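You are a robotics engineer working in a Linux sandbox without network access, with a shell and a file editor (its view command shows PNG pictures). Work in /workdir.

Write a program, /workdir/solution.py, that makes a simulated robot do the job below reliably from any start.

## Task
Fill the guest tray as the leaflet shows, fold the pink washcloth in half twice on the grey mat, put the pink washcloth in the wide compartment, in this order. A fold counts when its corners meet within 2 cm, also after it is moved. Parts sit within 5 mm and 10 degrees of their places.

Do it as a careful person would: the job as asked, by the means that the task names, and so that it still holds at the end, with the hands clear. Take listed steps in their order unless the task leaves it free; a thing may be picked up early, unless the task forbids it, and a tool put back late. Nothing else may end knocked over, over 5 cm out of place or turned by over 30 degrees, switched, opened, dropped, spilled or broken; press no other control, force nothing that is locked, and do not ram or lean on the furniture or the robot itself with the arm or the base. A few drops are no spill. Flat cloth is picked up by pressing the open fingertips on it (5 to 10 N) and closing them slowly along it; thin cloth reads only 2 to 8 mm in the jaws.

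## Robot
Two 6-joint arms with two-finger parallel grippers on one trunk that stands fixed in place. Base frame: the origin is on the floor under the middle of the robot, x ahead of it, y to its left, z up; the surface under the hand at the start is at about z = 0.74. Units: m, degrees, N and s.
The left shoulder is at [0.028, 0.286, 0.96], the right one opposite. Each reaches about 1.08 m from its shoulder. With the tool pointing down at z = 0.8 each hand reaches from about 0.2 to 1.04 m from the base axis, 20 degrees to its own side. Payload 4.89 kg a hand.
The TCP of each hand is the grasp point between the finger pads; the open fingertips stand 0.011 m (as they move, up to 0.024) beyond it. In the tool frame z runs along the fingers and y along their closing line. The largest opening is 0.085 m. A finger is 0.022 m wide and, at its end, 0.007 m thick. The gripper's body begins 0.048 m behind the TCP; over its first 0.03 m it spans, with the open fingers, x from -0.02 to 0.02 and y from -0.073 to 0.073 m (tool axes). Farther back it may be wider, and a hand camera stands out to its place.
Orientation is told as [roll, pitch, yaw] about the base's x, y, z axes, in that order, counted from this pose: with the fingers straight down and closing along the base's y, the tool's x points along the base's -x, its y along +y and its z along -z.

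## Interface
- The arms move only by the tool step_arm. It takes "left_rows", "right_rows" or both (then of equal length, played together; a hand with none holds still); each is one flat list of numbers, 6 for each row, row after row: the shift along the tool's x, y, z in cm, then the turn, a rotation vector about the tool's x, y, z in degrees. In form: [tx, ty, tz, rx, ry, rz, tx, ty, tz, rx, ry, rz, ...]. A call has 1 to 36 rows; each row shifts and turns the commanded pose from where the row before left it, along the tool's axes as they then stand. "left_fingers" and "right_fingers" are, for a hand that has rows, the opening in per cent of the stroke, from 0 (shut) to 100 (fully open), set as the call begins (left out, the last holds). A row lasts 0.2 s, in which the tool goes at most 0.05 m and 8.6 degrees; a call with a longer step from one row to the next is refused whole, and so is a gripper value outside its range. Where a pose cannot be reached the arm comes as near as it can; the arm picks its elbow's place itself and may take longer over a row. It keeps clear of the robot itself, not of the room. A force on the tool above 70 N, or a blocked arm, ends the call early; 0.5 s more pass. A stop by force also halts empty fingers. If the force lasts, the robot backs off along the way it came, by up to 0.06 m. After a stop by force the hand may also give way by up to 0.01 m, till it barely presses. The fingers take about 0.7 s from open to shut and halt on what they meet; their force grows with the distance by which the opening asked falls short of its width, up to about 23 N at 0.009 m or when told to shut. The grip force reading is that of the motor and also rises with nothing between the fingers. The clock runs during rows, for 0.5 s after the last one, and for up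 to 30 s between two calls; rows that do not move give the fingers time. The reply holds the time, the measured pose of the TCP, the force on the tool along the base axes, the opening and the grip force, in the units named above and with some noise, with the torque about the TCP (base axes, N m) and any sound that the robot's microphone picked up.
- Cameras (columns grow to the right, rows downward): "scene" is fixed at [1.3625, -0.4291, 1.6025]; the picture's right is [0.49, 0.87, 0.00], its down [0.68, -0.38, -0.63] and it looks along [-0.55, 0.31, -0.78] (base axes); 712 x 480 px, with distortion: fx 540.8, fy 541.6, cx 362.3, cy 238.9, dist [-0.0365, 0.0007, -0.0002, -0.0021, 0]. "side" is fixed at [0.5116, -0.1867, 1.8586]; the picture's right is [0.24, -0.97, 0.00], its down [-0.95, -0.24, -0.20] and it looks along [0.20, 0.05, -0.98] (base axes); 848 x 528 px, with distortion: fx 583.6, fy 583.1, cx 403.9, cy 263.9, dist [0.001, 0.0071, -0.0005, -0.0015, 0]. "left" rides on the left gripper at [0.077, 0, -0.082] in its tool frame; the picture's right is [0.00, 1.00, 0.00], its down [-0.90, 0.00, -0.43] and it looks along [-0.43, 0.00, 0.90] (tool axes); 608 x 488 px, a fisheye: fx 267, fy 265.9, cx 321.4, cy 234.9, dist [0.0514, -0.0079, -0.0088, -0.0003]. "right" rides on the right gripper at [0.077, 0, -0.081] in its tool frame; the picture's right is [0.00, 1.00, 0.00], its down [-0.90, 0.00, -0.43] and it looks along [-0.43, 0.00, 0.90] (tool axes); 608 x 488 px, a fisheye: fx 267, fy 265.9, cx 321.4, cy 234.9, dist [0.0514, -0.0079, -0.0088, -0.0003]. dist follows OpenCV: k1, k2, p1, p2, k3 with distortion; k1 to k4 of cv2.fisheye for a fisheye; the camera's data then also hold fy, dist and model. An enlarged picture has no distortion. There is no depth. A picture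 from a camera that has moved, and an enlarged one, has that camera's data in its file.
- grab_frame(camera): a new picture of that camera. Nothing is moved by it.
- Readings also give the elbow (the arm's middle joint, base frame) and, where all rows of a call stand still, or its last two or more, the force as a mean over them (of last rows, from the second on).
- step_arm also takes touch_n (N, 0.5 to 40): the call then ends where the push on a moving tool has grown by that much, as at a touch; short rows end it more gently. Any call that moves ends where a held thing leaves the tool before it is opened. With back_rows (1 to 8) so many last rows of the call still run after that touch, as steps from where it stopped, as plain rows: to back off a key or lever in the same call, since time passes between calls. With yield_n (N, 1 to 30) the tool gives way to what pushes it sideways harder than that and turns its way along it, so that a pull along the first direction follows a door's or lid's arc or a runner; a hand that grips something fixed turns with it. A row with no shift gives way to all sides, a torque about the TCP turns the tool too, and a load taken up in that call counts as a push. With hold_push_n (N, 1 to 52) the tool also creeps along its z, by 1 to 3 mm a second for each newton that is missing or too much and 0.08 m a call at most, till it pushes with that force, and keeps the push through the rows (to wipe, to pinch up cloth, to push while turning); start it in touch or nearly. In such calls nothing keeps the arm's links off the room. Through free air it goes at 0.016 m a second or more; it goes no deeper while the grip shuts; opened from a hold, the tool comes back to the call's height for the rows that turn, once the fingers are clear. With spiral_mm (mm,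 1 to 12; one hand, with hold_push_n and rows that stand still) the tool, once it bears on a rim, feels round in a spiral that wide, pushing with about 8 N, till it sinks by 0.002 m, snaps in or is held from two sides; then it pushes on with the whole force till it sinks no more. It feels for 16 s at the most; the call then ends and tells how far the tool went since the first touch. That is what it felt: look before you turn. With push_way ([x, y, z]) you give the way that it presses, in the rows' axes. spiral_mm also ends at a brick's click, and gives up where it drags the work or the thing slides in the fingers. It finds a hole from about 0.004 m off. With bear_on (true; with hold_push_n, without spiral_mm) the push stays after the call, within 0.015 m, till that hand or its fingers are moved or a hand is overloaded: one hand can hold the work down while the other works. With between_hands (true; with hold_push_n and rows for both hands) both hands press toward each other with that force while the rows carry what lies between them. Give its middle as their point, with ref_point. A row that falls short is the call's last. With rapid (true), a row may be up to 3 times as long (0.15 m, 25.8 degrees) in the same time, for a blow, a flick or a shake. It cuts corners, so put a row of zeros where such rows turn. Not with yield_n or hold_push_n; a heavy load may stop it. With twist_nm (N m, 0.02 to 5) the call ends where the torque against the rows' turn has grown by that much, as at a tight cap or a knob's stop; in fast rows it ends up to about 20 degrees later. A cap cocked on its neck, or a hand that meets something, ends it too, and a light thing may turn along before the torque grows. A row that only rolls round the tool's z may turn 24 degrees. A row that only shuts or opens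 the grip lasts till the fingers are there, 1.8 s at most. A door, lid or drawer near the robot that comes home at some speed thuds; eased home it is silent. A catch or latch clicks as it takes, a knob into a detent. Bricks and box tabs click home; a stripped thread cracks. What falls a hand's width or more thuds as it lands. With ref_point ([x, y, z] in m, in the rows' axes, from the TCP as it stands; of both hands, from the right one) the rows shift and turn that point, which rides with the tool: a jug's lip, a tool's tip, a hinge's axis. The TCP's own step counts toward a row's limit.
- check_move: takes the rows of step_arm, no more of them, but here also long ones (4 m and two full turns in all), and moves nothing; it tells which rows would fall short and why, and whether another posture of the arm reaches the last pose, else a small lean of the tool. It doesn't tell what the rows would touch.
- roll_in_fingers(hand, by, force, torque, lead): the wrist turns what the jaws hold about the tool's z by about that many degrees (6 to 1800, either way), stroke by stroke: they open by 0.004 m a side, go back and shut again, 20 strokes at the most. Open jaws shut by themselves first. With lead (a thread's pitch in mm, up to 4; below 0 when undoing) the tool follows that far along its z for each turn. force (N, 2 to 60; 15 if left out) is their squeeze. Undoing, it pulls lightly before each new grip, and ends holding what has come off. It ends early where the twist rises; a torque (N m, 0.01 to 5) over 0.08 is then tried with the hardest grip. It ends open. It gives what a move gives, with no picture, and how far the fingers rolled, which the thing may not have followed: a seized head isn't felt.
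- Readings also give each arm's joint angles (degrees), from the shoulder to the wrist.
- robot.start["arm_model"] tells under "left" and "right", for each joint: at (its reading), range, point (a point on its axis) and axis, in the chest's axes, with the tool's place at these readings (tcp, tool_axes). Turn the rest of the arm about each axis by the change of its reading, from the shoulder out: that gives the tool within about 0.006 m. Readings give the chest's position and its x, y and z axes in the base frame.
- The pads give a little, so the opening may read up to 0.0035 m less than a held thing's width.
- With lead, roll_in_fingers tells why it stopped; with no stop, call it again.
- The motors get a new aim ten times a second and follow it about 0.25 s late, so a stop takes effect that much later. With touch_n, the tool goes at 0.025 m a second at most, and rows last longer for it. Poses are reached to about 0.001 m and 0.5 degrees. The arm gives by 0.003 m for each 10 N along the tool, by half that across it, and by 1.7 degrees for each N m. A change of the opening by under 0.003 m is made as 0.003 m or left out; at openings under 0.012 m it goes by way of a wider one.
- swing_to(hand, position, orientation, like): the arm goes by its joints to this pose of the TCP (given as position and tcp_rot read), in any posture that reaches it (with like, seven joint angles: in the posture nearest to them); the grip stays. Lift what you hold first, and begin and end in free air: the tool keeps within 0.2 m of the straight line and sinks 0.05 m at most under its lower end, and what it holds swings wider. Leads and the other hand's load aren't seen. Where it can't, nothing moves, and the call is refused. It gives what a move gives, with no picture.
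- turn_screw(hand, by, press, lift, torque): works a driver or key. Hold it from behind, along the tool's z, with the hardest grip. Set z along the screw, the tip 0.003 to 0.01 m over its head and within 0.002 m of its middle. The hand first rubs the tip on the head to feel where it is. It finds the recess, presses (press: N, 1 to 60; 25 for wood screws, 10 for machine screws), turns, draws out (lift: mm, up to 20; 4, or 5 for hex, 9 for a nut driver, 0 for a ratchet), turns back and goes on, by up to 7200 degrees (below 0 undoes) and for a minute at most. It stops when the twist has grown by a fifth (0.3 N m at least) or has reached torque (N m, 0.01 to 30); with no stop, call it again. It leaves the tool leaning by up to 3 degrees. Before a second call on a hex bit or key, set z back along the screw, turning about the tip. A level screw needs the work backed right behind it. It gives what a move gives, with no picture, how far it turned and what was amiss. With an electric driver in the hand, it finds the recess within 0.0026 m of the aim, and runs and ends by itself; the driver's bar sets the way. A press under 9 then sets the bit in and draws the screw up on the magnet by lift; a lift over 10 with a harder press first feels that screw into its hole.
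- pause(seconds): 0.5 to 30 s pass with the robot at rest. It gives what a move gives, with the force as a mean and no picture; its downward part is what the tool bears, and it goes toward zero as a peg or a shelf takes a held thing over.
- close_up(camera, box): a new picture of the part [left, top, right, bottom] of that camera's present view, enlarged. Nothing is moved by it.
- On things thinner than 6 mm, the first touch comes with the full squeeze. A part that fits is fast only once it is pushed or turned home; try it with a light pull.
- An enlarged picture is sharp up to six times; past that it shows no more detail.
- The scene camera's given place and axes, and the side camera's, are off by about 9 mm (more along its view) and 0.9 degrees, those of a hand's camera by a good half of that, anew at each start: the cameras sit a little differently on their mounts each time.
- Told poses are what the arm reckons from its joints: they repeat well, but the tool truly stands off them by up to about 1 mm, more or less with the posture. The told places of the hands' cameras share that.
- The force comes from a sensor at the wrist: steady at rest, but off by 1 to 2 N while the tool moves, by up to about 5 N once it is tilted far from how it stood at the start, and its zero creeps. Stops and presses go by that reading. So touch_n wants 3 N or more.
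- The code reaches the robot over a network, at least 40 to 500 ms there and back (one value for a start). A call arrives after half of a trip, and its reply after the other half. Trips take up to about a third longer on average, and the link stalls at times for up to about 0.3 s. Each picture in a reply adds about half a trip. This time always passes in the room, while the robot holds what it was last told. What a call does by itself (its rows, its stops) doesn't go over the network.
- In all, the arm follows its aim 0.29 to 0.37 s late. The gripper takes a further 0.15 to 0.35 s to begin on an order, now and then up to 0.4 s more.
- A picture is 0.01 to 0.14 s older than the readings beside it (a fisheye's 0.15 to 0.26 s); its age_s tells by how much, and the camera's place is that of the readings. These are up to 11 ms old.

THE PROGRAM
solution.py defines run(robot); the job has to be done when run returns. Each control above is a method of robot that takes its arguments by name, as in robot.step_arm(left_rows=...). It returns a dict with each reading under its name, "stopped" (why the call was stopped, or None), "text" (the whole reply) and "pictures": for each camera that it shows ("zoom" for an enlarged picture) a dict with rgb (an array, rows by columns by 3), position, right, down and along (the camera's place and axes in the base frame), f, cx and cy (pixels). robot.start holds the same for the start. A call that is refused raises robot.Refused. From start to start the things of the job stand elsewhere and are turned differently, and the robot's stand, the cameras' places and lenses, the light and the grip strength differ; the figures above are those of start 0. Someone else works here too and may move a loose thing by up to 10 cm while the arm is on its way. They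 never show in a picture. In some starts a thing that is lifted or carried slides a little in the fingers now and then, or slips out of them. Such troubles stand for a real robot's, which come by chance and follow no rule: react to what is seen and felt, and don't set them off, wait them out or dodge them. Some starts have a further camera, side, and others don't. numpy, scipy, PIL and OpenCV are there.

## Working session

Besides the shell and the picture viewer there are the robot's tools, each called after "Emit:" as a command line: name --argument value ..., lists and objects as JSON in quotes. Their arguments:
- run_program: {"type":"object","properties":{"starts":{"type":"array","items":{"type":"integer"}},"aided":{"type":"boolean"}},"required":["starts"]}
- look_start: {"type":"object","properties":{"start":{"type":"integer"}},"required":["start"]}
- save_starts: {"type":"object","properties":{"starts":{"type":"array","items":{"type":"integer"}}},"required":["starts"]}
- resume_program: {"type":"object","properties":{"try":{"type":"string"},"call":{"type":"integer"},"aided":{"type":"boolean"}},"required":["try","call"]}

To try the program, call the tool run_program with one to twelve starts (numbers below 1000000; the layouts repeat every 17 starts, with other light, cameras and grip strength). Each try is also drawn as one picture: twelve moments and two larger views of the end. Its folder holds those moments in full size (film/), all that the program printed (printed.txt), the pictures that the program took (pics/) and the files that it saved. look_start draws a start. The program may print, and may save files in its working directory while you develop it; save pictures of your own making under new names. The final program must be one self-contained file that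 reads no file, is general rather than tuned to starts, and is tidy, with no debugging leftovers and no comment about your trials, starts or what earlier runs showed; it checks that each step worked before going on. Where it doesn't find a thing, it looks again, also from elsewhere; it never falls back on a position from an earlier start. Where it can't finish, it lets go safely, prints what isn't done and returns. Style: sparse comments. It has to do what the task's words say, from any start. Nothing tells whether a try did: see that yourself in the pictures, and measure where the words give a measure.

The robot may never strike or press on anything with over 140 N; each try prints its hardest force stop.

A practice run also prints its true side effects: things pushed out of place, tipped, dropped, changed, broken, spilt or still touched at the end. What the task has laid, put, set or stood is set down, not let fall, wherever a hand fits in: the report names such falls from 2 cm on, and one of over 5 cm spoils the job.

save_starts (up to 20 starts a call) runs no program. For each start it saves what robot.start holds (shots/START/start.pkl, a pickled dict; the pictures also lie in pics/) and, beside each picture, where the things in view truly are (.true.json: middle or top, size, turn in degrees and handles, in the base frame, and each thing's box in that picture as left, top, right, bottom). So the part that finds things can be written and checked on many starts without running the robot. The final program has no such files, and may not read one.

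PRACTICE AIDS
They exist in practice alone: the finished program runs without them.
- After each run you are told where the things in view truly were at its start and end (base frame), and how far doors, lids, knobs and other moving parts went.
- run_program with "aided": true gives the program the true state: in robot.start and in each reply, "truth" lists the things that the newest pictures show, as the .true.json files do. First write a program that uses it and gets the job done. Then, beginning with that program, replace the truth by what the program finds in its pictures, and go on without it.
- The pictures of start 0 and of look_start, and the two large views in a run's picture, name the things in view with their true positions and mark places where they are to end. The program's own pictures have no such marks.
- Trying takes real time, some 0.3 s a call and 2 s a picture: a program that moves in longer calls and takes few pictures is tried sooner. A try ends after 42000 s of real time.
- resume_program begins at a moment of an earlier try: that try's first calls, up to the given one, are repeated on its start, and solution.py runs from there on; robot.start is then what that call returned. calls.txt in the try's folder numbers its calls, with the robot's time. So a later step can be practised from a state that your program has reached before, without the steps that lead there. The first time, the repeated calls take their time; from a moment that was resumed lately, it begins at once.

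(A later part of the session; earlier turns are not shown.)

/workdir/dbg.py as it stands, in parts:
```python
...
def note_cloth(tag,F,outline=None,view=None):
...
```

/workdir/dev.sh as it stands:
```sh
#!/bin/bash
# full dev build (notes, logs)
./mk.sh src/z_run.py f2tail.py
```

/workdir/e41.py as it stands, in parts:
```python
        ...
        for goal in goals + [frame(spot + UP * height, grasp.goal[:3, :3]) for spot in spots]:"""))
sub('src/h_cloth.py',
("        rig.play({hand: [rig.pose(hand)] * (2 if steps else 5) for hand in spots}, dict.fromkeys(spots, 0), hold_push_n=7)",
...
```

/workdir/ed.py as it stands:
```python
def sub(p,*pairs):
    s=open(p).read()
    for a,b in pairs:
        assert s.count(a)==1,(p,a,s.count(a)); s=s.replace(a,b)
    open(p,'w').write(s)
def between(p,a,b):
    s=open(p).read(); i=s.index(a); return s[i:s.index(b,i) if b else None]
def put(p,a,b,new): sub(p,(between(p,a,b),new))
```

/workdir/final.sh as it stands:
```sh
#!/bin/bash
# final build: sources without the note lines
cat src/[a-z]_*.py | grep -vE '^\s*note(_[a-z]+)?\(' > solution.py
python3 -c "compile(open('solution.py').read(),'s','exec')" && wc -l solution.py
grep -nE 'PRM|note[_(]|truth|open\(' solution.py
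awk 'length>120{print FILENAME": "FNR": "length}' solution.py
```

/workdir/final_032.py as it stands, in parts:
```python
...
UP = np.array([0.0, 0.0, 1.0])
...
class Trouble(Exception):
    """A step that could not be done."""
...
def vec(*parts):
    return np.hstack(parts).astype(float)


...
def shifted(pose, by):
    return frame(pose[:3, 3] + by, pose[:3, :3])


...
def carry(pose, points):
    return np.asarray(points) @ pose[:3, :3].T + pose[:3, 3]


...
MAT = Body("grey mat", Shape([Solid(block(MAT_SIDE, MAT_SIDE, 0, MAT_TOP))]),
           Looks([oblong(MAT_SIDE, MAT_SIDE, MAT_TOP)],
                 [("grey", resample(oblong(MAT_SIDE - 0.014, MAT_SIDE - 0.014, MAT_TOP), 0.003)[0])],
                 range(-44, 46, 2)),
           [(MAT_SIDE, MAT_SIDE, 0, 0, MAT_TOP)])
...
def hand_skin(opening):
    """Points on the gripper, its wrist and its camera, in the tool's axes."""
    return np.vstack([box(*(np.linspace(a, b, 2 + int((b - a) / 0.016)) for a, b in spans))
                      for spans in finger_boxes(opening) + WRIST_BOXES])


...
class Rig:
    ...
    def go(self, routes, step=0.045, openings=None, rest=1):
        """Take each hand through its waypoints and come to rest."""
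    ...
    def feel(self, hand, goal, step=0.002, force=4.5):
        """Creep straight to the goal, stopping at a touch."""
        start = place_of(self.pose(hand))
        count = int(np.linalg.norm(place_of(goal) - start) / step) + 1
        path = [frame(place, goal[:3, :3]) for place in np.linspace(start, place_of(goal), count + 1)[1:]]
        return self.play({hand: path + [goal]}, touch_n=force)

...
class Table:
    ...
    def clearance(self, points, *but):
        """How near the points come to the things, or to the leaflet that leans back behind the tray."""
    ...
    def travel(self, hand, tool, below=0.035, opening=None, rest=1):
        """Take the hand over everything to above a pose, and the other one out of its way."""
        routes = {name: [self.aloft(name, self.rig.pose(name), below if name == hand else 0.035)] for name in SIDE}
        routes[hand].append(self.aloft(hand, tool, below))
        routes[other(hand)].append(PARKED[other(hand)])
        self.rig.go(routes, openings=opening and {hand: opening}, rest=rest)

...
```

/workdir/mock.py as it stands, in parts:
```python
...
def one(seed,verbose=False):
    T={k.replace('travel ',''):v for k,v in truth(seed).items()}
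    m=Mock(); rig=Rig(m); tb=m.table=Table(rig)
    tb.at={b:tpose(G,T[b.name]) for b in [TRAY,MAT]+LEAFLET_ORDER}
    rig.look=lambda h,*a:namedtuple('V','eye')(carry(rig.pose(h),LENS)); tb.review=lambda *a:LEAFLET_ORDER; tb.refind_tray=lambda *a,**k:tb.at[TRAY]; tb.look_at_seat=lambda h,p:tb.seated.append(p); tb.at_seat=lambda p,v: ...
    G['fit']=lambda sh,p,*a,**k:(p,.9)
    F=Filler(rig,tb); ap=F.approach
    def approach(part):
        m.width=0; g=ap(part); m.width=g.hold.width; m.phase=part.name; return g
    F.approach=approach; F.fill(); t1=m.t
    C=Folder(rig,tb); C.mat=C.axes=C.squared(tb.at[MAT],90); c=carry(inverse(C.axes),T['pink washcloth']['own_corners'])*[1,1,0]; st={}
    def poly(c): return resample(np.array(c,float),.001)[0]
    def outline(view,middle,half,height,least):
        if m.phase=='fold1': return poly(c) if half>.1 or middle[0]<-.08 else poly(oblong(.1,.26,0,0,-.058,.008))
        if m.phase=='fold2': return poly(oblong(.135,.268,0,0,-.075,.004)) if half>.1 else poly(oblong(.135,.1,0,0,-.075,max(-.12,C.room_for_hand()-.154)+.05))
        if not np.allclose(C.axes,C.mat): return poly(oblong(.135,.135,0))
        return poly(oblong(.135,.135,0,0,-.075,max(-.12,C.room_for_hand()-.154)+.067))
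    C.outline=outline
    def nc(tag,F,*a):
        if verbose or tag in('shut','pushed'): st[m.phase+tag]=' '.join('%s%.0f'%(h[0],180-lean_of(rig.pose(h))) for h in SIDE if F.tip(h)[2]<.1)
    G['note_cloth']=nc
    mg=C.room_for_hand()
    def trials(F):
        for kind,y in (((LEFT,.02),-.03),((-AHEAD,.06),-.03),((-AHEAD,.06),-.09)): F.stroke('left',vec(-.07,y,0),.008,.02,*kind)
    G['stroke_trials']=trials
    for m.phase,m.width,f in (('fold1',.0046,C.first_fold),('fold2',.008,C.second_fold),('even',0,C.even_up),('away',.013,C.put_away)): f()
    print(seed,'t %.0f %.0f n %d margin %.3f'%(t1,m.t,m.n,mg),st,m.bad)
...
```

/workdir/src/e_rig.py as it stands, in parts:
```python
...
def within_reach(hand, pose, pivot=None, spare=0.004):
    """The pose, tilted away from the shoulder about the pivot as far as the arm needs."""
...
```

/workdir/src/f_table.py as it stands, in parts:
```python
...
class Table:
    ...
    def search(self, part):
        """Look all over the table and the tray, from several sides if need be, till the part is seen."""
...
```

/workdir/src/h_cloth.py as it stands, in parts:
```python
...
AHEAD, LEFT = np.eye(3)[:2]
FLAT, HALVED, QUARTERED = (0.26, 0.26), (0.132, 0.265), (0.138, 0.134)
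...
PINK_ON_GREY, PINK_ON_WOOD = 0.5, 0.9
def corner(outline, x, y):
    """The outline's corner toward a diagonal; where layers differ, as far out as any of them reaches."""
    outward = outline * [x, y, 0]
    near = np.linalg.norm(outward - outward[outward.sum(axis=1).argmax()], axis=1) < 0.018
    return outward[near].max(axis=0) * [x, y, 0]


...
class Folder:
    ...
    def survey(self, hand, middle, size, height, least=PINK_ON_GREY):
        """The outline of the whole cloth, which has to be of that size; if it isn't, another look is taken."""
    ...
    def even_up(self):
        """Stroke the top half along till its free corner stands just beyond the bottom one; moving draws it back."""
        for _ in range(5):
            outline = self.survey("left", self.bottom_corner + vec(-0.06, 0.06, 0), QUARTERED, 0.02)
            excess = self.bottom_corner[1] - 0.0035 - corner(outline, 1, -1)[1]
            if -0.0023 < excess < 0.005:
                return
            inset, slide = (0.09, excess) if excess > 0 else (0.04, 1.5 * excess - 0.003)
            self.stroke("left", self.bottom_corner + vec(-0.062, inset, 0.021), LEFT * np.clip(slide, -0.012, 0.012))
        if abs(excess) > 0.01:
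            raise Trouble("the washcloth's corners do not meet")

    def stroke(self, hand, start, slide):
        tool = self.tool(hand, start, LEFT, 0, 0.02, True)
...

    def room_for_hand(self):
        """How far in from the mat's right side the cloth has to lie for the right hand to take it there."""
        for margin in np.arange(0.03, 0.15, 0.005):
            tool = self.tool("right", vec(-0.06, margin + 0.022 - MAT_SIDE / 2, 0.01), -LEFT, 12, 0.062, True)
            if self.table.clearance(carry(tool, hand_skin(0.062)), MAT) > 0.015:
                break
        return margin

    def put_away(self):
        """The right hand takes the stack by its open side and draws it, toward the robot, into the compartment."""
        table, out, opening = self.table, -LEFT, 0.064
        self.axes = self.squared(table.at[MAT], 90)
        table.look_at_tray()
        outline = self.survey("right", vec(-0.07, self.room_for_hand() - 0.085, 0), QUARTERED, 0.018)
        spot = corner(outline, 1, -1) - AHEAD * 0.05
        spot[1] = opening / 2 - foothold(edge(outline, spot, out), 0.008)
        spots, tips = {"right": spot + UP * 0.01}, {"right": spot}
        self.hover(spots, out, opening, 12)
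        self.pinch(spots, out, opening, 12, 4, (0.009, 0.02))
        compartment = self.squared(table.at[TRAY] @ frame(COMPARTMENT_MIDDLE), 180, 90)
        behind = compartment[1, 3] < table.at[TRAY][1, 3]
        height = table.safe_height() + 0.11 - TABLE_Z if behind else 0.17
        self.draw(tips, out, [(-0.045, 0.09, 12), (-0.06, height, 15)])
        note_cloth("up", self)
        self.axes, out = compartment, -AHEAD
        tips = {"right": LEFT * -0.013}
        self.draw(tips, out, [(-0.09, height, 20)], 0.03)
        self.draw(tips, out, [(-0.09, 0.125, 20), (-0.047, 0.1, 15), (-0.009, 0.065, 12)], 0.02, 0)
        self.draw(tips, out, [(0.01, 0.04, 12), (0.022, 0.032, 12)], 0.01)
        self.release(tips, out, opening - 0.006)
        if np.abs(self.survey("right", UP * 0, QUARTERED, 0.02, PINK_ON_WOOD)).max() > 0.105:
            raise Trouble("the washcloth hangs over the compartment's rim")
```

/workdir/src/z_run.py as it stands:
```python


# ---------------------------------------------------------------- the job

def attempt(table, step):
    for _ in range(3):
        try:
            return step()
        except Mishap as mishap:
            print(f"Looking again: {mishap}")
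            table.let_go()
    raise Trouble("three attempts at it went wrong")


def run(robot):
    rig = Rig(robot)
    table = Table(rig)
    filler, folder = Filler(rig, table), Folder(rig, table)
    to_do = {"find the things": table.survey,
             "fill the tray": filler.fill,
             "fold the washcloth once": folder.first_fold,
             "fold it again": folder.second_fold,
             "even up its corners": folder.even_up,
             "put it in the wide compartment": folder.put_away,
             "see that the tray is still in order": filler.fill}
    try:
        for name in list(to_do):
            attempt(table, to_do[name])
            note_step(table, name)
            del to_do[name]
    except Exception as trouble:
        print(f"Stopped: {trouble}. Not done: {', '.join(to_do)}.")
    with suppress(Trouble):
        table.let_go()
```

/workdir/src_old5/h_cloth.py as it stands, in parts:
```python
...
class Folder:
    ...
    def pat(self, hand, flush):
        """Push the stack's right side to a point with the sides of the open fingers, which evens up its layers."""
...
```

Emit:
run_program --starts '[1708,1710,1712,1713,1716,1723]' --aided true

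```text
start 1708: the program ran to its end; ended at 601 s after 279 calls; force stops 0; side effects: none; picture: runs/033_start1708/film.png
truly, at the start (base frame, m): guest tray middle [0.918, -0.223, 0.754], turned -92.0 degrees; travel shampoo bottle middle [0.621, 0.12, 0.781], turned 113.0 degrees; travel conditioner bottle middle [0.627, 0.25, 0.781], turned -33.0 degrees; travel lotion bottle middle [0.68, 0.143, 0.781], turned 32.0 degrees; nail brush middle [0.683, -0.293, 0.754], turned -7.0 degrees; lip balm middle [0.787, 0.379, 0.768], turned 23.0 degrees; rinsing cup middle [0.655, 0.028, 0.778], turned -124.0 degrees; soap dish middle [0.71, -0.08, 0.751], turned -65.0 degrees; guest soap middle [0.678, -0.185, 0.751], turned -71.0 degrees; cup lid middle [0.742, -0.428, 0.753], turned -1.0 degrees; pink washcloth middle [0.884, 0.182, 0.746], its own corners [[0.745, 0.312, 0.746], [0.751, 0.053, 0.746], [1.014, 0.056, 0.746], [1.007, 0.316, 0.746]], 100% lying open; grey mat top [0.885, 0.195, 0.743], turned -90.0 degrees; wide compartment top [0.92, -0.147, 0.746], turned -92.0 degrees
truly, at the end (base frame, m): guest tray middle [0.918, -0.223, 0.754], turned -92.0 degrees; travel shampoo bottle middle [0.986, -0.278, 0.787], turned 68.0 degrees; travel conditioner bottle middle [0.985, -0.326, 0.787], turned -140.0 degrees; travel lotion bottle middle [0.982, -0.373, 0.787], turned 1.0 degrees; nail brush middle [0.933, -0.302, 0.76], turned -92.0 degrees; lip balm middle [0.931, -0.373, 0.774], turned -83.0 degrees; rinsing cup middle [0.864, -0.284, 0.784], turned -156.0 degrees; soap dish middle [0.862, -0.358, 0.757], turned -92.0 degrees; guest soap middle [0.861, -0.359, 0.769], turned -92.0 degrees; cup lid middle [0.865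, -0.284, 0.828], turned 12.0 degrees; pink washcloth middle [0.891, -0.146, 0.758], its own corners [[0.822, -0.199, 0.762], [0.822, -0.202, 0.754], [0.826, -0.202, 0.749], [0.828, -0.198, 0.774]], 27% lying open; grey mat top [0.885, 0.195, 0.743], turned -90.0 degrees; wide compartment top [0.92, -0.147, 0.746], turned -92.0 degrees; leaflet middle [1.15, -0.106, 0.873], turned -89.0 degrees
real 1895 s, calls 279

start 1710: the program ran to its end; ended at 551 s after 268 calls; force stops 0; side effects: none; picture: runs/033_start1710/film.png
truly, at the start (base frame, m): guest tray middle [0.843, -0.342, 0.754], turned 88.0 degrees; travel shampoo bottle middle [0.65, 0.13, 0.781], turned 52.0 degrees; travel conditioner bottle middle [0.863, -0.012, 0.781], turned -127.0 degrees; travel lotion bottle middle [0.81, -0.08, 0.781], turned 118.0 degrees; nail brush middle [0.689, -0.009, 0.754], turned 6.0 degrees; lip balm middle [0.678, 0.304, 0.768], turned -77.0 degrees; rinsing cup middle [0.939, -0.09, 0.778], turned 139.0 degrees; soap dish middle [0.675, -0.087, 0.751], turned 15.0 degrees; guest soap middle [0.678, -0.205, 0.751], turned -70.0 degrees; cup lid middle [0.673, -0.333, 0.753], turned -33.0 degrees; pink washcloth middle [0.894, 0.201, 0.746], its own corners [[0.749, 0.325, 0.746], [0.767, 0.066, 0.746], [1.029, 0.081, 0.746], [1.011, 0.34, 0.746]], 100% lying open; grey mat top [0.885, 0.195, 0.743], turned -90.0 degrees; wide compartment top [0.841, -0.418, 0.746], turned 88.0 degrees
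truly, at the end (base frame, m): guest tray middle [0.844, -0.341, 0.754], turned 88.0 degrees; travel shampoo bottle middle [0.775, -0.286, 0.787], turned 66.0 degrees; travel conditioner bottle middle [0.776, -0.238, 0.787], turned -84.0 degrees; travel lotion bottle middle [0.778, -0.19, 0.787], turned 116.0 degrees; nail brush middle [0.829, -0.261, 0.76], turned -92.0 degrees; lip balm middle [0.83, -0.19, 0.774], turned -109.0 degrees; rinsing cup middle [0.898, -0.28, 0.784], turned 122.0 degrees; soap dish middle [0.9, -0.205, 0.757], turned 88.0 degrees; guest soap middle [0.9, -0.204, 0.769], turned -92.0 degrees; cup lid middle [0.897, -0.281, 0.828], turned -34.0 degrees; pink washcloth middle [0.813, -0.414, 0.758], its own corners [[0.743, -0.475, 0.762], [0.743, -0.469, 0.754], [0.751, -0.461, 0.749], [0.749, -0.472, 0.767]], 28% lying open; grey mat top [0.885, 0.195, 0.743], turned -90.0 degrees; wide compartment top [0.841, -0.417, 0.746], turned 88.0 degrees; leaflet middle [1.11, -0.213, 0.873], turned -90.0 degrees
real 1822 s, calls 268

start 1712: the program ran to its end; ended at 651 s after 266 calls; force stops 0; side effects: none; picture: runs/033_start1712/film.png
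truly, at the start (base frame, m): guest tray middle [0.904, -0.24, 0.754], turned 87.0 degrees; travel shampoo bottle middle [0.729, 0.015, 0.781], turned 75.0 degrees; travel conditioner bottle middle [0.713, 0.155, 0.781], turned -139.0 degrees; travel lotion bottle middle [0.691, 0.259, 0.781], turned 101.0 degrees; nail brush middle [0.739, -0.349, 0.754], turned -94.0 degrees; lip balm middle [0.747, 0.061, 0.768], turned 113.0 degrees; rinsing cup middle [0.713, -0.072, 0.778], turned -101.0 degrees; soap dish middle [0.712, -0.166, 0.751], turned -95.0 degrees; guest soap middle [0.709, -0.245, 0.751], turned -101.0 degrees; cup lid middle [0.821, -0.528, 0.753], turned -152.0 degrees; pink washcloth middle [0.937, 0.144, 0.746], its own corners [[0.796, 0.273, 0.746], [0.806, 0.013, 0.746], [1.069, 0.019, 0.746], [1.059, 0.279, 0.746]], 100% lying open; grey mat top [0.935, 0.145, 0.743], turned -90.0 degrees; wide compartment top [0.9, -0.315, 0.746], turned 87.0 degrees
truly, at the end (base frame, m): guest tray middle [0.904, -0.24, 0.754], turned 87.0 degrees; travel shampoo bottle middle [0.837, -0.183, 0.787], turned -2.0 degrees; travel conditioner bottle middle [0.839, -0.134, 0.787], turned -112.0 degrees; travel lotion bottle middle [0.842, -0.087, 0.787], turned 69.0 degrees; nail brush middle [0.89, -0.159, 0.76], turned -93.0 degrees; lip balm middle [0.894, -0.087, 0.774], turned 95.0 degrees; rinsing cup middle [0.96, -0.18, 0.784], turned -104.0 degrees; soap dish middle [0.964, -0.105, 0.757], turned -93.0 degrees; guest soap middle [0.962, -0.105, 0.769], turned -93.0 degrees; cup lid middle [0.96, -0.179, 0.828], turned -126.0 degrees; pink washcloth middle [0.87, -0.312, 0.758], its own corners [[0.801, -0.366, 0.759], [0.8, -0.366, 0.753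], [0.807, -0.369, 0.749], [0.81, -0.369, 0.773]], 27% lying open; grey mat top [0.935, 0.145, 0.743], turned -90.0 degrees; wide compartment top [0.9, -0.315, 0.746], turned 87.0 degrees; leaflet middle [1.185, -0.246, 0.873], turned -84.0 degrees
[166] t391 shamp examined 1.173 err -0.4 -0.2 -1.1 lean 0.0/0 z 0.74
real 1956 s, calls 266

start 1713: the program ran to its end; ended at 664 s after 267 calls; force stops 0; side effects: none; picture: runs/033_start1713/film.png
truly, at the start (base frame, m): guest tray middle [0.879, -0.186, 0.754], turned 86.0 degrees; travel shampoo bottle middle [0.655, 0.028, 0.781], turned -21.0 degrees; travel conditioner bottle middle [0.677, 0.214, 0.781], turned 115.0 degrees; travel lotion bottle middle [0.685, 0.121, 0.781], turned -25.0 degrees; nail brush middle [0.688, -0.291, 0.754], turned -2.0 degrees; lip balm middle [0.601, 0.148, 0.768], turned -22.0 degrees; rinsing cup middle [0.686, 0.33, 0.778], turned 170.0 degrees; soap dish middle [0.692, -0.073, 0.751], turned 90.0 degrees; guest soap middle [0.657, -0.192, 0.751], turned -116.0 degrees; cup lid middle [0.701, -0.394, 0.753], turned 170.0 degrees; pink washcloth middle [0.887, 0.194, 0.746], its own corners [[0.746, 0.323, 0.746], [0.756, 0.063, 0.746], [1.019, 0.069, 0.746], [1.009, 0.329, 0.746]], 100% lying open; grey mat top [0.885, 0.195, 0.743], turned -90.0 degrees; wide compartment top [0.874, -0.262, 0.746], turned 86.0 degrees
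truly, at the end (base frame, m): guest tray middle [0.879, -0.186, 0.754], turned 86.0 degrees; travel shampoo bottle middle [0.813, -0.128, 0.787], turned 5.0 degrees; travel conditioner bottle middle [0.816, -0.081, 0.787], turned 127.0 degrees; travel lotion bottle middle [0.818, -0.033, 0.787], turned -43.0 degrees; nail brush middle [0.867, -0.106, 0.76], turned 87.0 degrees; lip balm middle [0.87, -0.035, 0.774], turned -34.0 degrees; rinsing cup middle [0.935, -0.127, 0.784], turned 140.0 degrees; soap dish middle [0.94, -0.052, 0.757], turned 86.0 degrees; guest soap middle [0.939, -0.051, 0.769], turned -93.0 degrees; cup lid middle [0.936, -0.127, 0.828], turned -163.0 degrees; pink washcloth middle [0.849, -0.26, 0.758], its own corners [[0.775, -0.311, 0.76], [0.775, -0.308, 0.754], [0.783, -0.308, 0.749], [0.783, -0.312, 0.77]], 27% lying open; grey mat top [0.885, 0.195, 0.743], turned -90.0 degrees; wide compartment top [0.874, -0.262, 0.746], turned 86.0 degrees; leaflet middle [1.159, -0.183, 0.873], turned -83.0 degrees
[88] t221 balm spiral 0.000 
[131] t318 lotio examined 1.247 err  0.4  0.8 -0.7 lean 0.3/0 z 0.74
real 2044 s, calls 267

start 1716: the program ran to its end; ended at 612 s after 269 calls; force stops 0; side effects: none; picture: runs/033_start1716/film.png
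truly, at the start (base frame, m): guest tray middle [0.897, -0.133, 0.754], turned -91.0 degrees; travel shampoo bottle middle [0.631, 0.213, 0.781], turned -97.0 degrees; travel conditioner bottle middle [0.687, 0.212, 0.781], turned -25.0 degrees; travel lotion bottle middle [0.675, 0.309, 0.781], turned -89.0 degrees; nail brush middle [0.677, -0.397, 0.754], turned 62.0 degrees; lip balm middle [0.646, 0.058, 0.768], turned -3.0 degrees; rinsing cup middle [0.705, 0.027, 0.778], turned -10.0 degrees; soap dish middle [0.655, -0.074, 0.751], turned 172.0 degrees; guest soap middle [0.729, -0.164, 0.751], turned -103.0 degrees; cup lid middle [0.665, -0.263, 0.753], turned -76.0 degrees; pink washcloth middle [0.894, 0.236, 0.746], its own corners [[0.754, 0.365, 0.746], [0.762, 0.106, 0.746], [1.025, 0.111, 0.746], [1.016, 0.371, 0.746]], 100% lying open; grey mat top [0.885, 0.245, 0.743], turned -90.0 degrees; wide compartment top [0.898, -0.057, 0.746], turned -91.0 degrees
truly, at the end (base frame, m): guest tray middle [0.896, -0.133, 0.754], turned -91.0 degrees; travel shampoo bottle middle [0.965, -0.187, 0.787], turned -161.0 degrees; travel conditioner bottle middle [0.964, -0.235, 0.787], turned -107.0 degrees; travel lotion bottle middle [0.963, -0.283, 0.787], turned -136.0 degrees; nail brush middle [0.912, -0.212, 0.76], turned 89.0 degrees; lip balm middle [0.912, -0.283, 0.774], turned -19.0 degrees; rinsing cup middle [0.843, -0.195, 0.784], turned -26.0 degrees; soap dish middle [0.841, -0.269, 0.757], turned 89.0 degrees; guest soap middle [0.841, -0.269, 0.769], turned -91.0 degrees; cup lid middle [0.844, -0.194, 0.828], turned -77.0 degrees; pink washcloth middle [0.865, -0.058, 0.759], its own corners [[0.801, -0.109, 0.765], [0.8, -0.119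, 0.754], [0.803, -0.119, 0.749], [0.807, -0.108, 0.781]], 27% lying open; grey mat top [0.885, 0.245, 0.743], turned -90.0 degrees; wide compartment top [0.898, -0.057, 0.746], turned -91.0 degrees; leaflet middle [1.18, -0.003, 0.873], turned -89.0 degrees
[34] t91 brush spiral 0.001 
real 1917 s, calls 269

start 1723: the program ran to its end; ended at 601 s after 279 calls; force stops 0; side effects: none; picture: runs/033_start1723/film.png
truly, at the start (base frame, m): guest tray middle [0.903, -0.168, 0.754], turned -89.0 degrees; travel shampoo bottle middle [0.635, 0.109, 0.781], turned 11.0 degrees; travel conditioner bottle middle [0.649, 0.305, 0.781], turned 51.0 degrees; travel lotion bottle middle [0.628, 0.188, 0.781], turned 84.0 degrees; nail brush middle [0.734, -0.388, 0.754], turned 104.0 degrees; lip balm middle [0.699, 0.299, 0.768], turned 80.0 degrees; rinsing cup middle [0.616, -0.003, 0.778], turned -45.0 degrees; soap dish middle [0.73, -0.058, 0.751], turned -68.0 degrees; guest soap middle [0.651, -0.206, 0.751], turned -17.0 degrees; cup lid middle [0.742, -0.25, 0.753], turned 84.0 degrees; pink washcloth middle [0.887, 0.194, 0.746], its own corners [[0.746, 0.323, 0.746], [0.756, 0.063, 0.746], [1.019, 0.069, 0.746], [1.009, 0.329, 0.746]], 100% lying open; grey mat top [0.885, 0.195, 0.743], turned -90.0 degrees; wide compartment top [0.902, -0.092, 0.746], turned -89.0 degrees
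truly, at the end (base frame, m): guest tray middle [0.903, -0.168, 0.754], turned -89.0 degrees; travel shampoo bottle middle [0.975, -0.22, 0.787], turned -34.0 degrees; travel conditioner bottle middle [0.975, -0.269, 0.787], turned -36.0 degrees; travel lotion bottle middle [0.976, -0.317, 0.787], turned 49.0 degrees; nail brush middle [0.923, -0.248, 0.76], turned 91.0 degrees; lip balm middle [0.923, -0.319, 0.774], turned 51.0 degrees; rinsing cup middle [0.852, -0.232, 0.784], turned -56.0 degrees; soap dish middle [0.853, -0.307, 0.757], turned -89.0 degrees; guest soap middle [0.853, -0.307, 0.769], turned -89.0 degrees; cup lid middle [0.852, -0.232, 0.828], turned 85.0 degrees; pink washcloth middle [0.872, -0.094, 0.759], its own corners [[0.807, -0.145, 0.764], [0.807, -0.144, 0.755], [0.807, -0.147, 0.75], [0.809, -0.144, 0.78]], 27% lying open; grey mat top [0.885, 0.195, 0.743], turned -90.0 degrees; wide compartment top [0.902, -0.092, 0.746], turned -89.0 degrees; leaflet middle [1.146, -0.162, 0.873], turned -93.0 degrees
   [46] stopped: stopped in row 6 (right hand): the held thing left the tool; the commanded pose is now the measured one
Looking again: stopped in row 6 (right hand): the held thing left the tool; the commanded pose is now the measured one
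real 1836 s, calls 279
```

```bash
cd /workdir && ./final.sh && cmp solution.py final_032.py && echo "final restored" && cat > z2.py <<'E'
import glob,re,numpy as np
for d in sorted(glob.glob('runs/033*')):
    T=[l for l in open(d+'/notes.txt') if re.match(r'\[\d+\] t\d+ (away|stroke) ',l)][-4:]; out=[]
    for l in T:
        c=np.array([[int(x) for x in g] for g in re.findall(r'[ ]\((-?\d+) (-?\d+) (-?\d+)\)',l)][:4])
        out.append('dz %d flat %.0f 3D %.0f'%(c[3,2]-c[2,2],np.linalg.norm(c[:,None,:2]-c[None,:,:2],axis=2).max(),np.linalg.norm(c[:,None]-c[None],axis=2).max()))
    print(d[5:],' | '.join(out))
E
python3 z2.py; grep -h review runs/033*/notes.txt | awk '$5>0.015'; for s in 1708 1710 1712 1716 1713; do echo $s $(ls runs/032_start$s/pics | grep png | tr '\n' ' ' | cut -c1-420); done; sed -n 14,48p runs/032_start1708/calls.txt | tr '\n' ';'
```

```text
1701 solution.py
final restored
033_start1708 dz 20 flat 13 3D 22 | dz 19 flat 12 3D 19 | dz 19 flat 12 3D 19 | dz 25 flat 7 3D 25
033_start1710 dz 18 flat 17 3D 21 | dz 17 flat 18 3D 21 | dz 18 flat 19 3D 23 | dz 18 flat 16 3D 21
033_start1712 dz 21 flat 13 3D 22 | dz 19 flat 14 3D 20 | dz 21 flat 13 3D 21 | dz 24 flat 11 3D 24
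033_start1713 dz 20 flat 12 3D 20 | dz 19 flat 12 3D 19 | dz 19 flat 12 3D 19 | dz 21 flat 9 3D 21
033_start1716 dz 21 flat 19 3D 25 | dz 20 flat 17 3D 23 | dz 20 flat 17 3D 23 | dz 32 flat 13 3D 34
033_start1723 dz 22 flat 13 3D 23 | dz 20 flat 12 3D 20 | dz 20 flat 12 3D 20 | dz 30 flat 3 3D 30
1708 000_left.png 000_right.png 000_scene.png 000_side.png 002_left.png 003_right.png 006_left.png 007_right.png 010_zoom.png 012_zoom.png 015_zoom.png 018_zoom.png 020_zoom.png 023_zoom.png 026_right.png 031_zoom.png 037_right.png 039_zoom.png 046_zoom.png 049_right.png 054_zoom.png 057_right.png 060_right.png 065_zoom.png 071_right.png 073_zoom.png 079_zoom.png 082_right.png 086_zoom.png 092_right.png 095_zoom.png 101_z
1710 000_left.png 000_right.png 000_scene.png 000_side.png 002_left.png 003_right.png 006_left.png 007_right.png 010_zoom.png 012_zoom.png 015_zoom.png 018_zoom.png 020_zoom.png 023_zoom.png 026_right.png 031_zoom.png 034_right.png 037_right.png 042_zoom.png 048_right.png 050_zoom.png 057_zoom.png 059_right.png 064_zoom.png 071_right.png 073_zoom.png 079_zoom.png 082_right.png 086_zoom.png 092_right.png 094_zoom.png 100_z
1712 000_left.png 000_right.png 000_scene.png 000_side.png 002_left.png 003_right.png 006_left.png 007_right.png 010_zoom.png 013_zoom.png 016_zoom.png 019_zoom.png 022_zoom.png 025_zoom.png 028_right.png 033_zoom.png 040_right.png 042_zoom.png 049_zoom.png 052_right.png 057_zoom.png 063_right.png 065_zoom.png 072_zoom.png 074_right.png 079_zoom.png 085_right.png 087_zoom.png 093_zoom.png 095_right.png 100_zoom.png 106_ri
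1716 000_left.png 000_right.png 000_scene.png 000_side.png 002_left.png 003_right.png 006_left.png 007_right.png 010_zoom.png 012_zoom.png 015_zoom.png 018_zoom.png 020_zoom.png 023_zoom.png 026_right.png 031_zoom.png 037_right.png 039_zoom.png 046_zoom.png 049_right.png 054_zoom.png 058_right.png 061_right.png 066_zoom.png 072_right.png 074_zoom.png 082_right.png 086_zoom.png 093_right.png 095_zoom.png 101_zoom.png 103_r
1713 000_left.png 000_right.png 000_scene.png 000_side.png 002_left.png 003_right.png 006_left.png 007_right.png 010_zoom.png 013_zoom.png 016_zoom.png 019_zoom.png 022_zoom.png 025_zoom.png 028_right.png 033_zoom.png 040_right.png 042_zoom.png 049_zoom.png 052_right.png 057_zoom.png 063_right.png 065_zoom.png 072_zoom.png 074_right.png 079_zoom.png 085_right.png 087_zoom.png 093_zoom.png 096_right.png 100_zoom.png 106_ri
14 26.3 s close_up;15 30.7 s step_arm;16 30.8 s close_up;17 35.2 s step_arm;18 35.3 s close_up;19 60.3 s step_arm;20 60.4 s grab_frame;21 62.6 s step_arm;22 64.1 s step_arm;23 65.9 s step_arm;24 66.0 s close_up;25 67.6 s step_arm;26 68.9 s step_arm;27 70.3 s step_arm;28 76.1 s step_arm;29 76.2 s grab_frame;30 80.0 s step_arm;31 80.1 s close_up;32 83.2 s step_arm;33 86.7 s step_arm;34 88.1 s step_arm;35 90.7 s step_arm;36 90.8 s close_up;37 97.0 s step_arm;38 97.1 s grab_frame;39 99.0 s step_arm;40 100.7 s step_arm;41 102.5 s step_arm;42 102.6 s close_up;43 105.3 s step_arm;44 107.1 s step_arm;45 107.2 s grab_frame;46 110.0 s step_arm;47 110.1 s grab_frame;48 112.5 s step_arm;
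```

```bash
cd /workdir && python3 - <<'E'
import cv2,glob,numpy as np,re
rows=[]
for s in (1708,1710,1712,1716):
    F=sorted(f for f in glob.glob('runs/032_start%d/pics/*.png'%s))
    k=[re.search(r'_(\w+)\.png',f.split('/')[-1])[1] for f in F]
    i=next(i for i in range(14,len(k)-4) if k[i:i+5]==['right','zoom','right','right','zoom'] or k[i:i+5]==['left','zoom','left','left','zoom'])
    print(s,[f.split('/')[-1] for f in F[i:i+5]])
    rows.append(np.hstack([cv2.resize(cv2.imread(f),(300,240)) for f in F[i:i+5]]))
cv2.imwrite('tmp.png',np.vstack(rows))
E
```

```text
1708 ['049_right.png', '054_zoom.png', '057_right.png', '060_right.png', '065_zoom.png']
1710 ['026_right.png', '031_zoom.png', '034_right.png', '037_right.png', '042_zoom.png']
1712 ['138_right.png', '142_zoom.png', '145_right.png', '148_right.png', '152_zoom.png']
1716 ['049_right.png', '054_zoom.png', '058_right.png', '061_right.png', '066_zoom.png']
```

View /workdir/tmp.png

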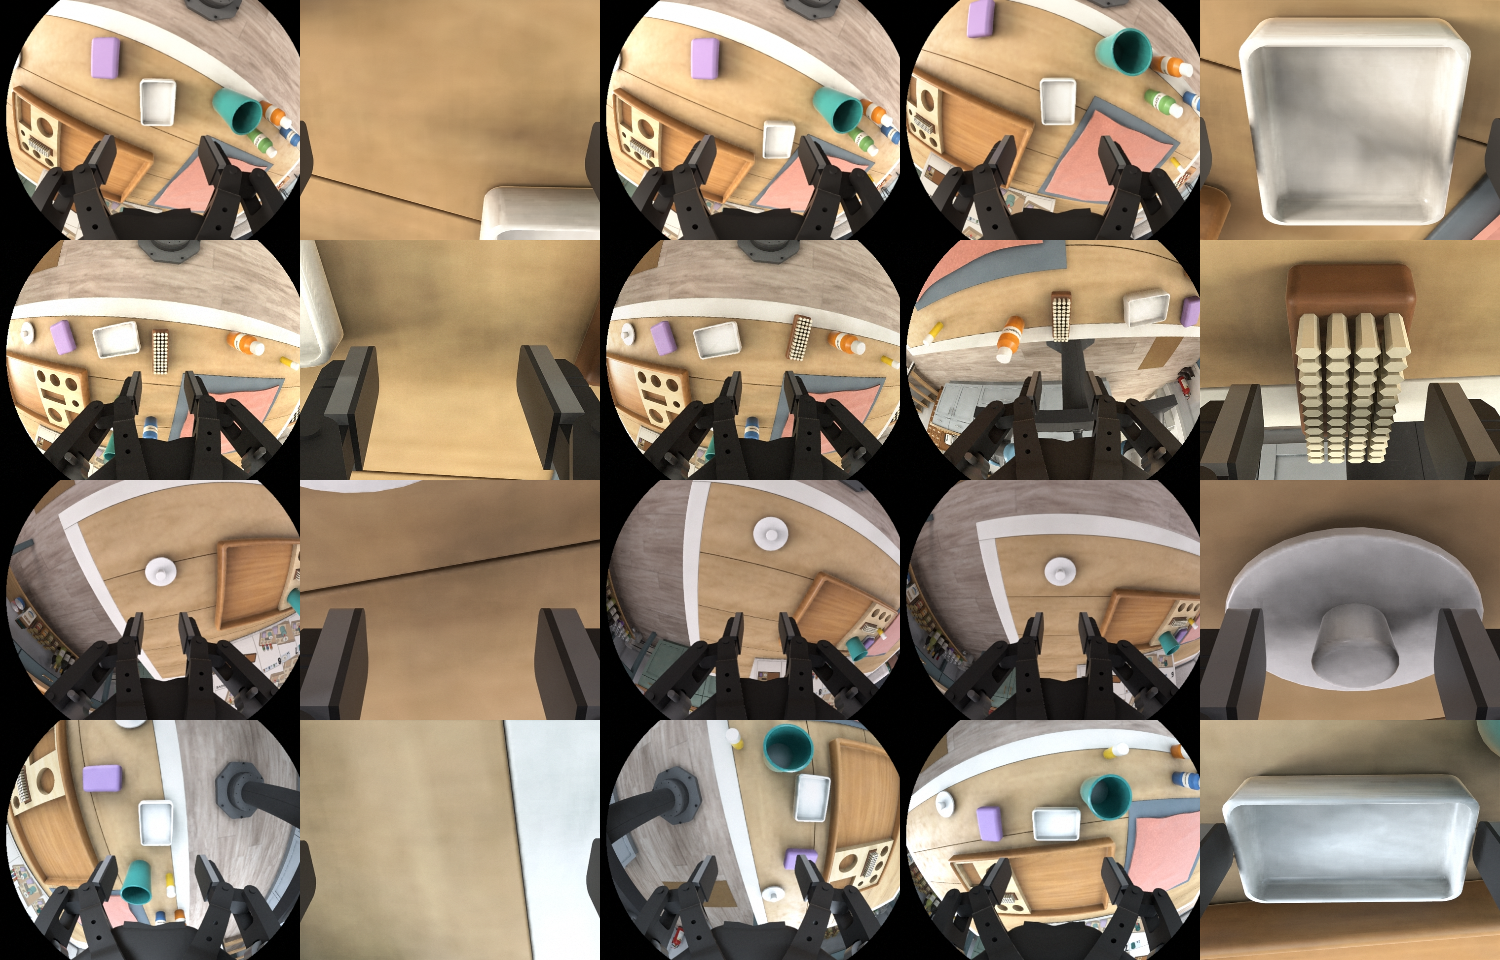

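```bash
cd /workdir && cp -r src src_032 && cat > e42.py <<'E'
from ed import *
p='src/h_cloth.py'
sub(p,
("""            if -0.0023 < excess < 0.005:
                return
""","""            if -0.0023 < excess < 0.005:
                break
"""),
("""            raise Trouble("the washcloth's corners do not meet")
""","""            raise Trouble("the washcloth's corners do not meet")
        self.pat("left", self.bottom_corner + vec(-0.011, 0.01, 0), LEFT)
"""),
("""    def room_for_hand(self):""","""    def pat(self, hand, spot, out):
        \"\"\"Press the stack's corners together with the fingertips, if there is room for the hand.\"\"\"
        tool = self.tool(hand, spot + UP * 0.011, out, 0, 0.004, True)
        if self.table.clearance(carry(tool, hand_skin(0.004)), MAT) > 0.002:
            self.table.travel(hand, tool, opening=0.004, rest=0)
            self.rig.go({hand: [shifted(tool, UP * 0.025)]}, 0.02)
            self.rig.feel(hand, tool, force=6)
            note_cloth("touch", self)
            self.rig.go({hand: [shifted(tool, UP * 0.09)]}, 0.02)
            note_cloth("stroke", self)

    def room_for_hand(self):"""),
("""        if np.abs(self.survey("right", UP * 0, QUARTERED, 0.02, PINK_ON_WOOD)).max() > 0.105:
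            raise Trouble("the washcloth hangs over the compartment's rim")
""","""
    def stowed(self):
        outline = self.survey("right", UP * 0, QUARTERED, 0.02, PINK_ON_WOOD)
        if np.abs(outline).max() > 0.105:
            raise Trouble("the washcloth hangs over the compartment's rim")
        return outline

    def settle(self):
        self.pat("right", corner(self.stowed(), -1, -1) + vec(0.02, 0.011, 0), -AHEAD)
        self.stowed()
"""))
sub('src/z_run.py',('folder.put_away,\n','folder.put_away,\n             "see that it lies flat there": folder.settle,\n'))
sub('mock.py',("('away',.013,C.put_away)","('away',.013,C.put_away),('away',0,C.settle)"),("tag in('shut','pushed')","tag in('shut','touch')"))
E
python3 e42.py && ./final.sh && python3 unused.py && python3 mock.py "list(range(17))" | cut -c1-260; ./dev.sh
```

```text
1720 solution.py
undefined set()
0 t 278 471 n 211 margin 0.030 {'fold1shut': 'l4 r4', 'fold2shut': 'l8', 'eventouch': 'l0', 'awayshut': 'r12', 'awaytouch': 'r0'} {'away right near': -0.005}
1 t 254 448 n 198 margin 0.030 {'fold1shut': 'l4 r4', 'fold2shut': 'l8', 'eventouch': 'l0', 'awayshut': 'r12', 'awaytouch': 'r0'} {'away right near': -0.005}
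2 t 254 449 n 198 margin 0.030 {'fold1shut': 'l4 r4', 'fold2shut': 'l8', 'eventouch': 'l12', 'awayshut': 'r12', 'awaytouch': 'r0'} {'even left span@174': 0.813, 'away right near': -0.005}
3 t 282 475 n 211 margin 0.030 {'fold1shut': 'l4 r4', 'fold2shut': 'l8', 'eventouch': 'l0', 'awayshut': 'r12', 'awaytouch': 'r0'} {'away right near': -0.005}
4 t 281 475 n 211 margin 0.030 {'fold1shut': 'l4 r4', 'fold2shut': 'l8', 'eventouch': 'l0', 'awayshut': 'r12', 'awaytouch': 'r0'} {'away right near': -0.005}
5 t 256 450 n 198 margin 0.030 {'fold1shut': 'l4 r4', 'fold2shut': 'l8', 'eventouch': 'l0', 'awayshut': 'r14', 'awaytouch': 'r0'} {'away right near': -0.005}
6 t 256 450 n 198 margin 0.035 {'fold1shut': 'l4 r4', 'fold2shut': 'l8', 'eventouch': 'l0', 'awayshut': 'r12', 'awaytouch': 'r0'} {'away right near': -0.005}
7 t 279 472 n 211 margin 0.030 {'fold1shut': 'l4 r4', 'fold2shut': 'l8', 'eventouch': 'l0', 'awayshut': 'r12', 'awaytouch': 'r0'} {'away right near': -0.005}
8 t 287 482 n 211 margin 0.030 {'fold1shut': 'l4 r4', 'fold2shut': 'l8', 'eventouch': 'l0', 'awayshut': 'r12', 'awaytouch': 'r0'} {'away right near': -0.005}
9 t 256 449 n 198 margin 0.030 {'fold1shut': 'l4 r4', 'fold2shut': 'l8', 'eventouch': 'l1', 'awayshut': 'r12', 'awaytouch': 'r0'} {'even left span@174': 0.816, 'away right near': -0.005}
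10 t 242 437 n 198 margin 0.030 {'fold1shut': 'l4 r4', 'fold2shut': 'l8', 'eventouch': 'l0', 'awayshut': 'r12', 'awaytouch': 'r0'} {'away right near': -0.005}
11 t 281 474 n 211 margin 0.030 {'fold1shut': 'l4 r4', 'fold2shut': 'l8', 'eventouch': 'l0', 'awayshut': 'r12', 'awaytouch': 'r0'} {'away right near': -0.005}
12 t 244 437 n 198 margin 0.030 {'fold1shut': 'l4 r4', 'fold2shut': 'l8', 'eventouch': 'l6', 'awayshut': 'r13', 'awaytouch': 'r0'} {'even left span@174': 0.816, 'away right near': -0.005}
13 t 245 440 n 198 margin 0.030 {'fold1shut': 'l4 r4', 'fold2shut': 'l8', 'eventouch': 'l0', 'awayshut': 'r12', 'awaytouch': 'r0'} {'away right near': -0.005}
14 t 282 476 n 211 margin 0.030 {'fold1shut': 'l4 r4', 'fold2shut': 'l8', 'eventouch': 'l0', 'awayshut': 'r14', 'awaytouch': 'r0'} {'away right near': -0.005}
15 t 285 481 n 213 margin 0.030 {'fold1shut': 'l4 r6', 'fold2shut': 'l8', 'eventouch': 'l0', 'awayshut': 'r21', 'awaytouch': 'r0'} {'away right near': -0.005}
16 t 251 446 n 198 margin 0.030 {'fold1shut': 'l4 r4', 'fold2shut': 'l8', 'eventouch': 'l0', 'awayshut': 'r14', 'awaytouch': 'r0'} {'away right near': -0.005}
```

```bash
cd /workdir && python3 - <<'E'
from ed import *
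sub('src/h_cloth.py',("self.rig.go({hand: [shifted(tool, UP * 0.09)]}, 0.02)\n            note_cloth(\"stroke\"","self.rig.go({hand: [within_reach(hand, shifted(tool, UP * 0.09))]}, 0.02)\n            note_cloth(\"stroke\""))
E
python3 mock.py "[2,9,12]" | cut -c1-260; ./dev.sh
```

```text
2 t 254 449 n 198 margin 0.030 {'fold1shut': 'l4 r4', 'fold2shut': 'l8', 'eventouch': 'l12', 'awayshut': 'r12', 'awaytouch': 'r0'} {'away right near': -0.005}
9 t 256 449 n 198 margin 0.030 {'fold1shut': 'l4 r4', 'fold2shut': 'l8', 'eventouch': 'l1', 'awayshut': 'r12', 'awaytouch': 'r0'} {'away right near': -0.005}
12 t 244 437 n 198 margin 0.030 {'fold1shut': 'l4 r4', 'fold2shut': 'l8', 'eventouch': 'l6', 'awayshut': 'r13', 'awaytouch': 'r0'} {'away right near': -0.005}
```

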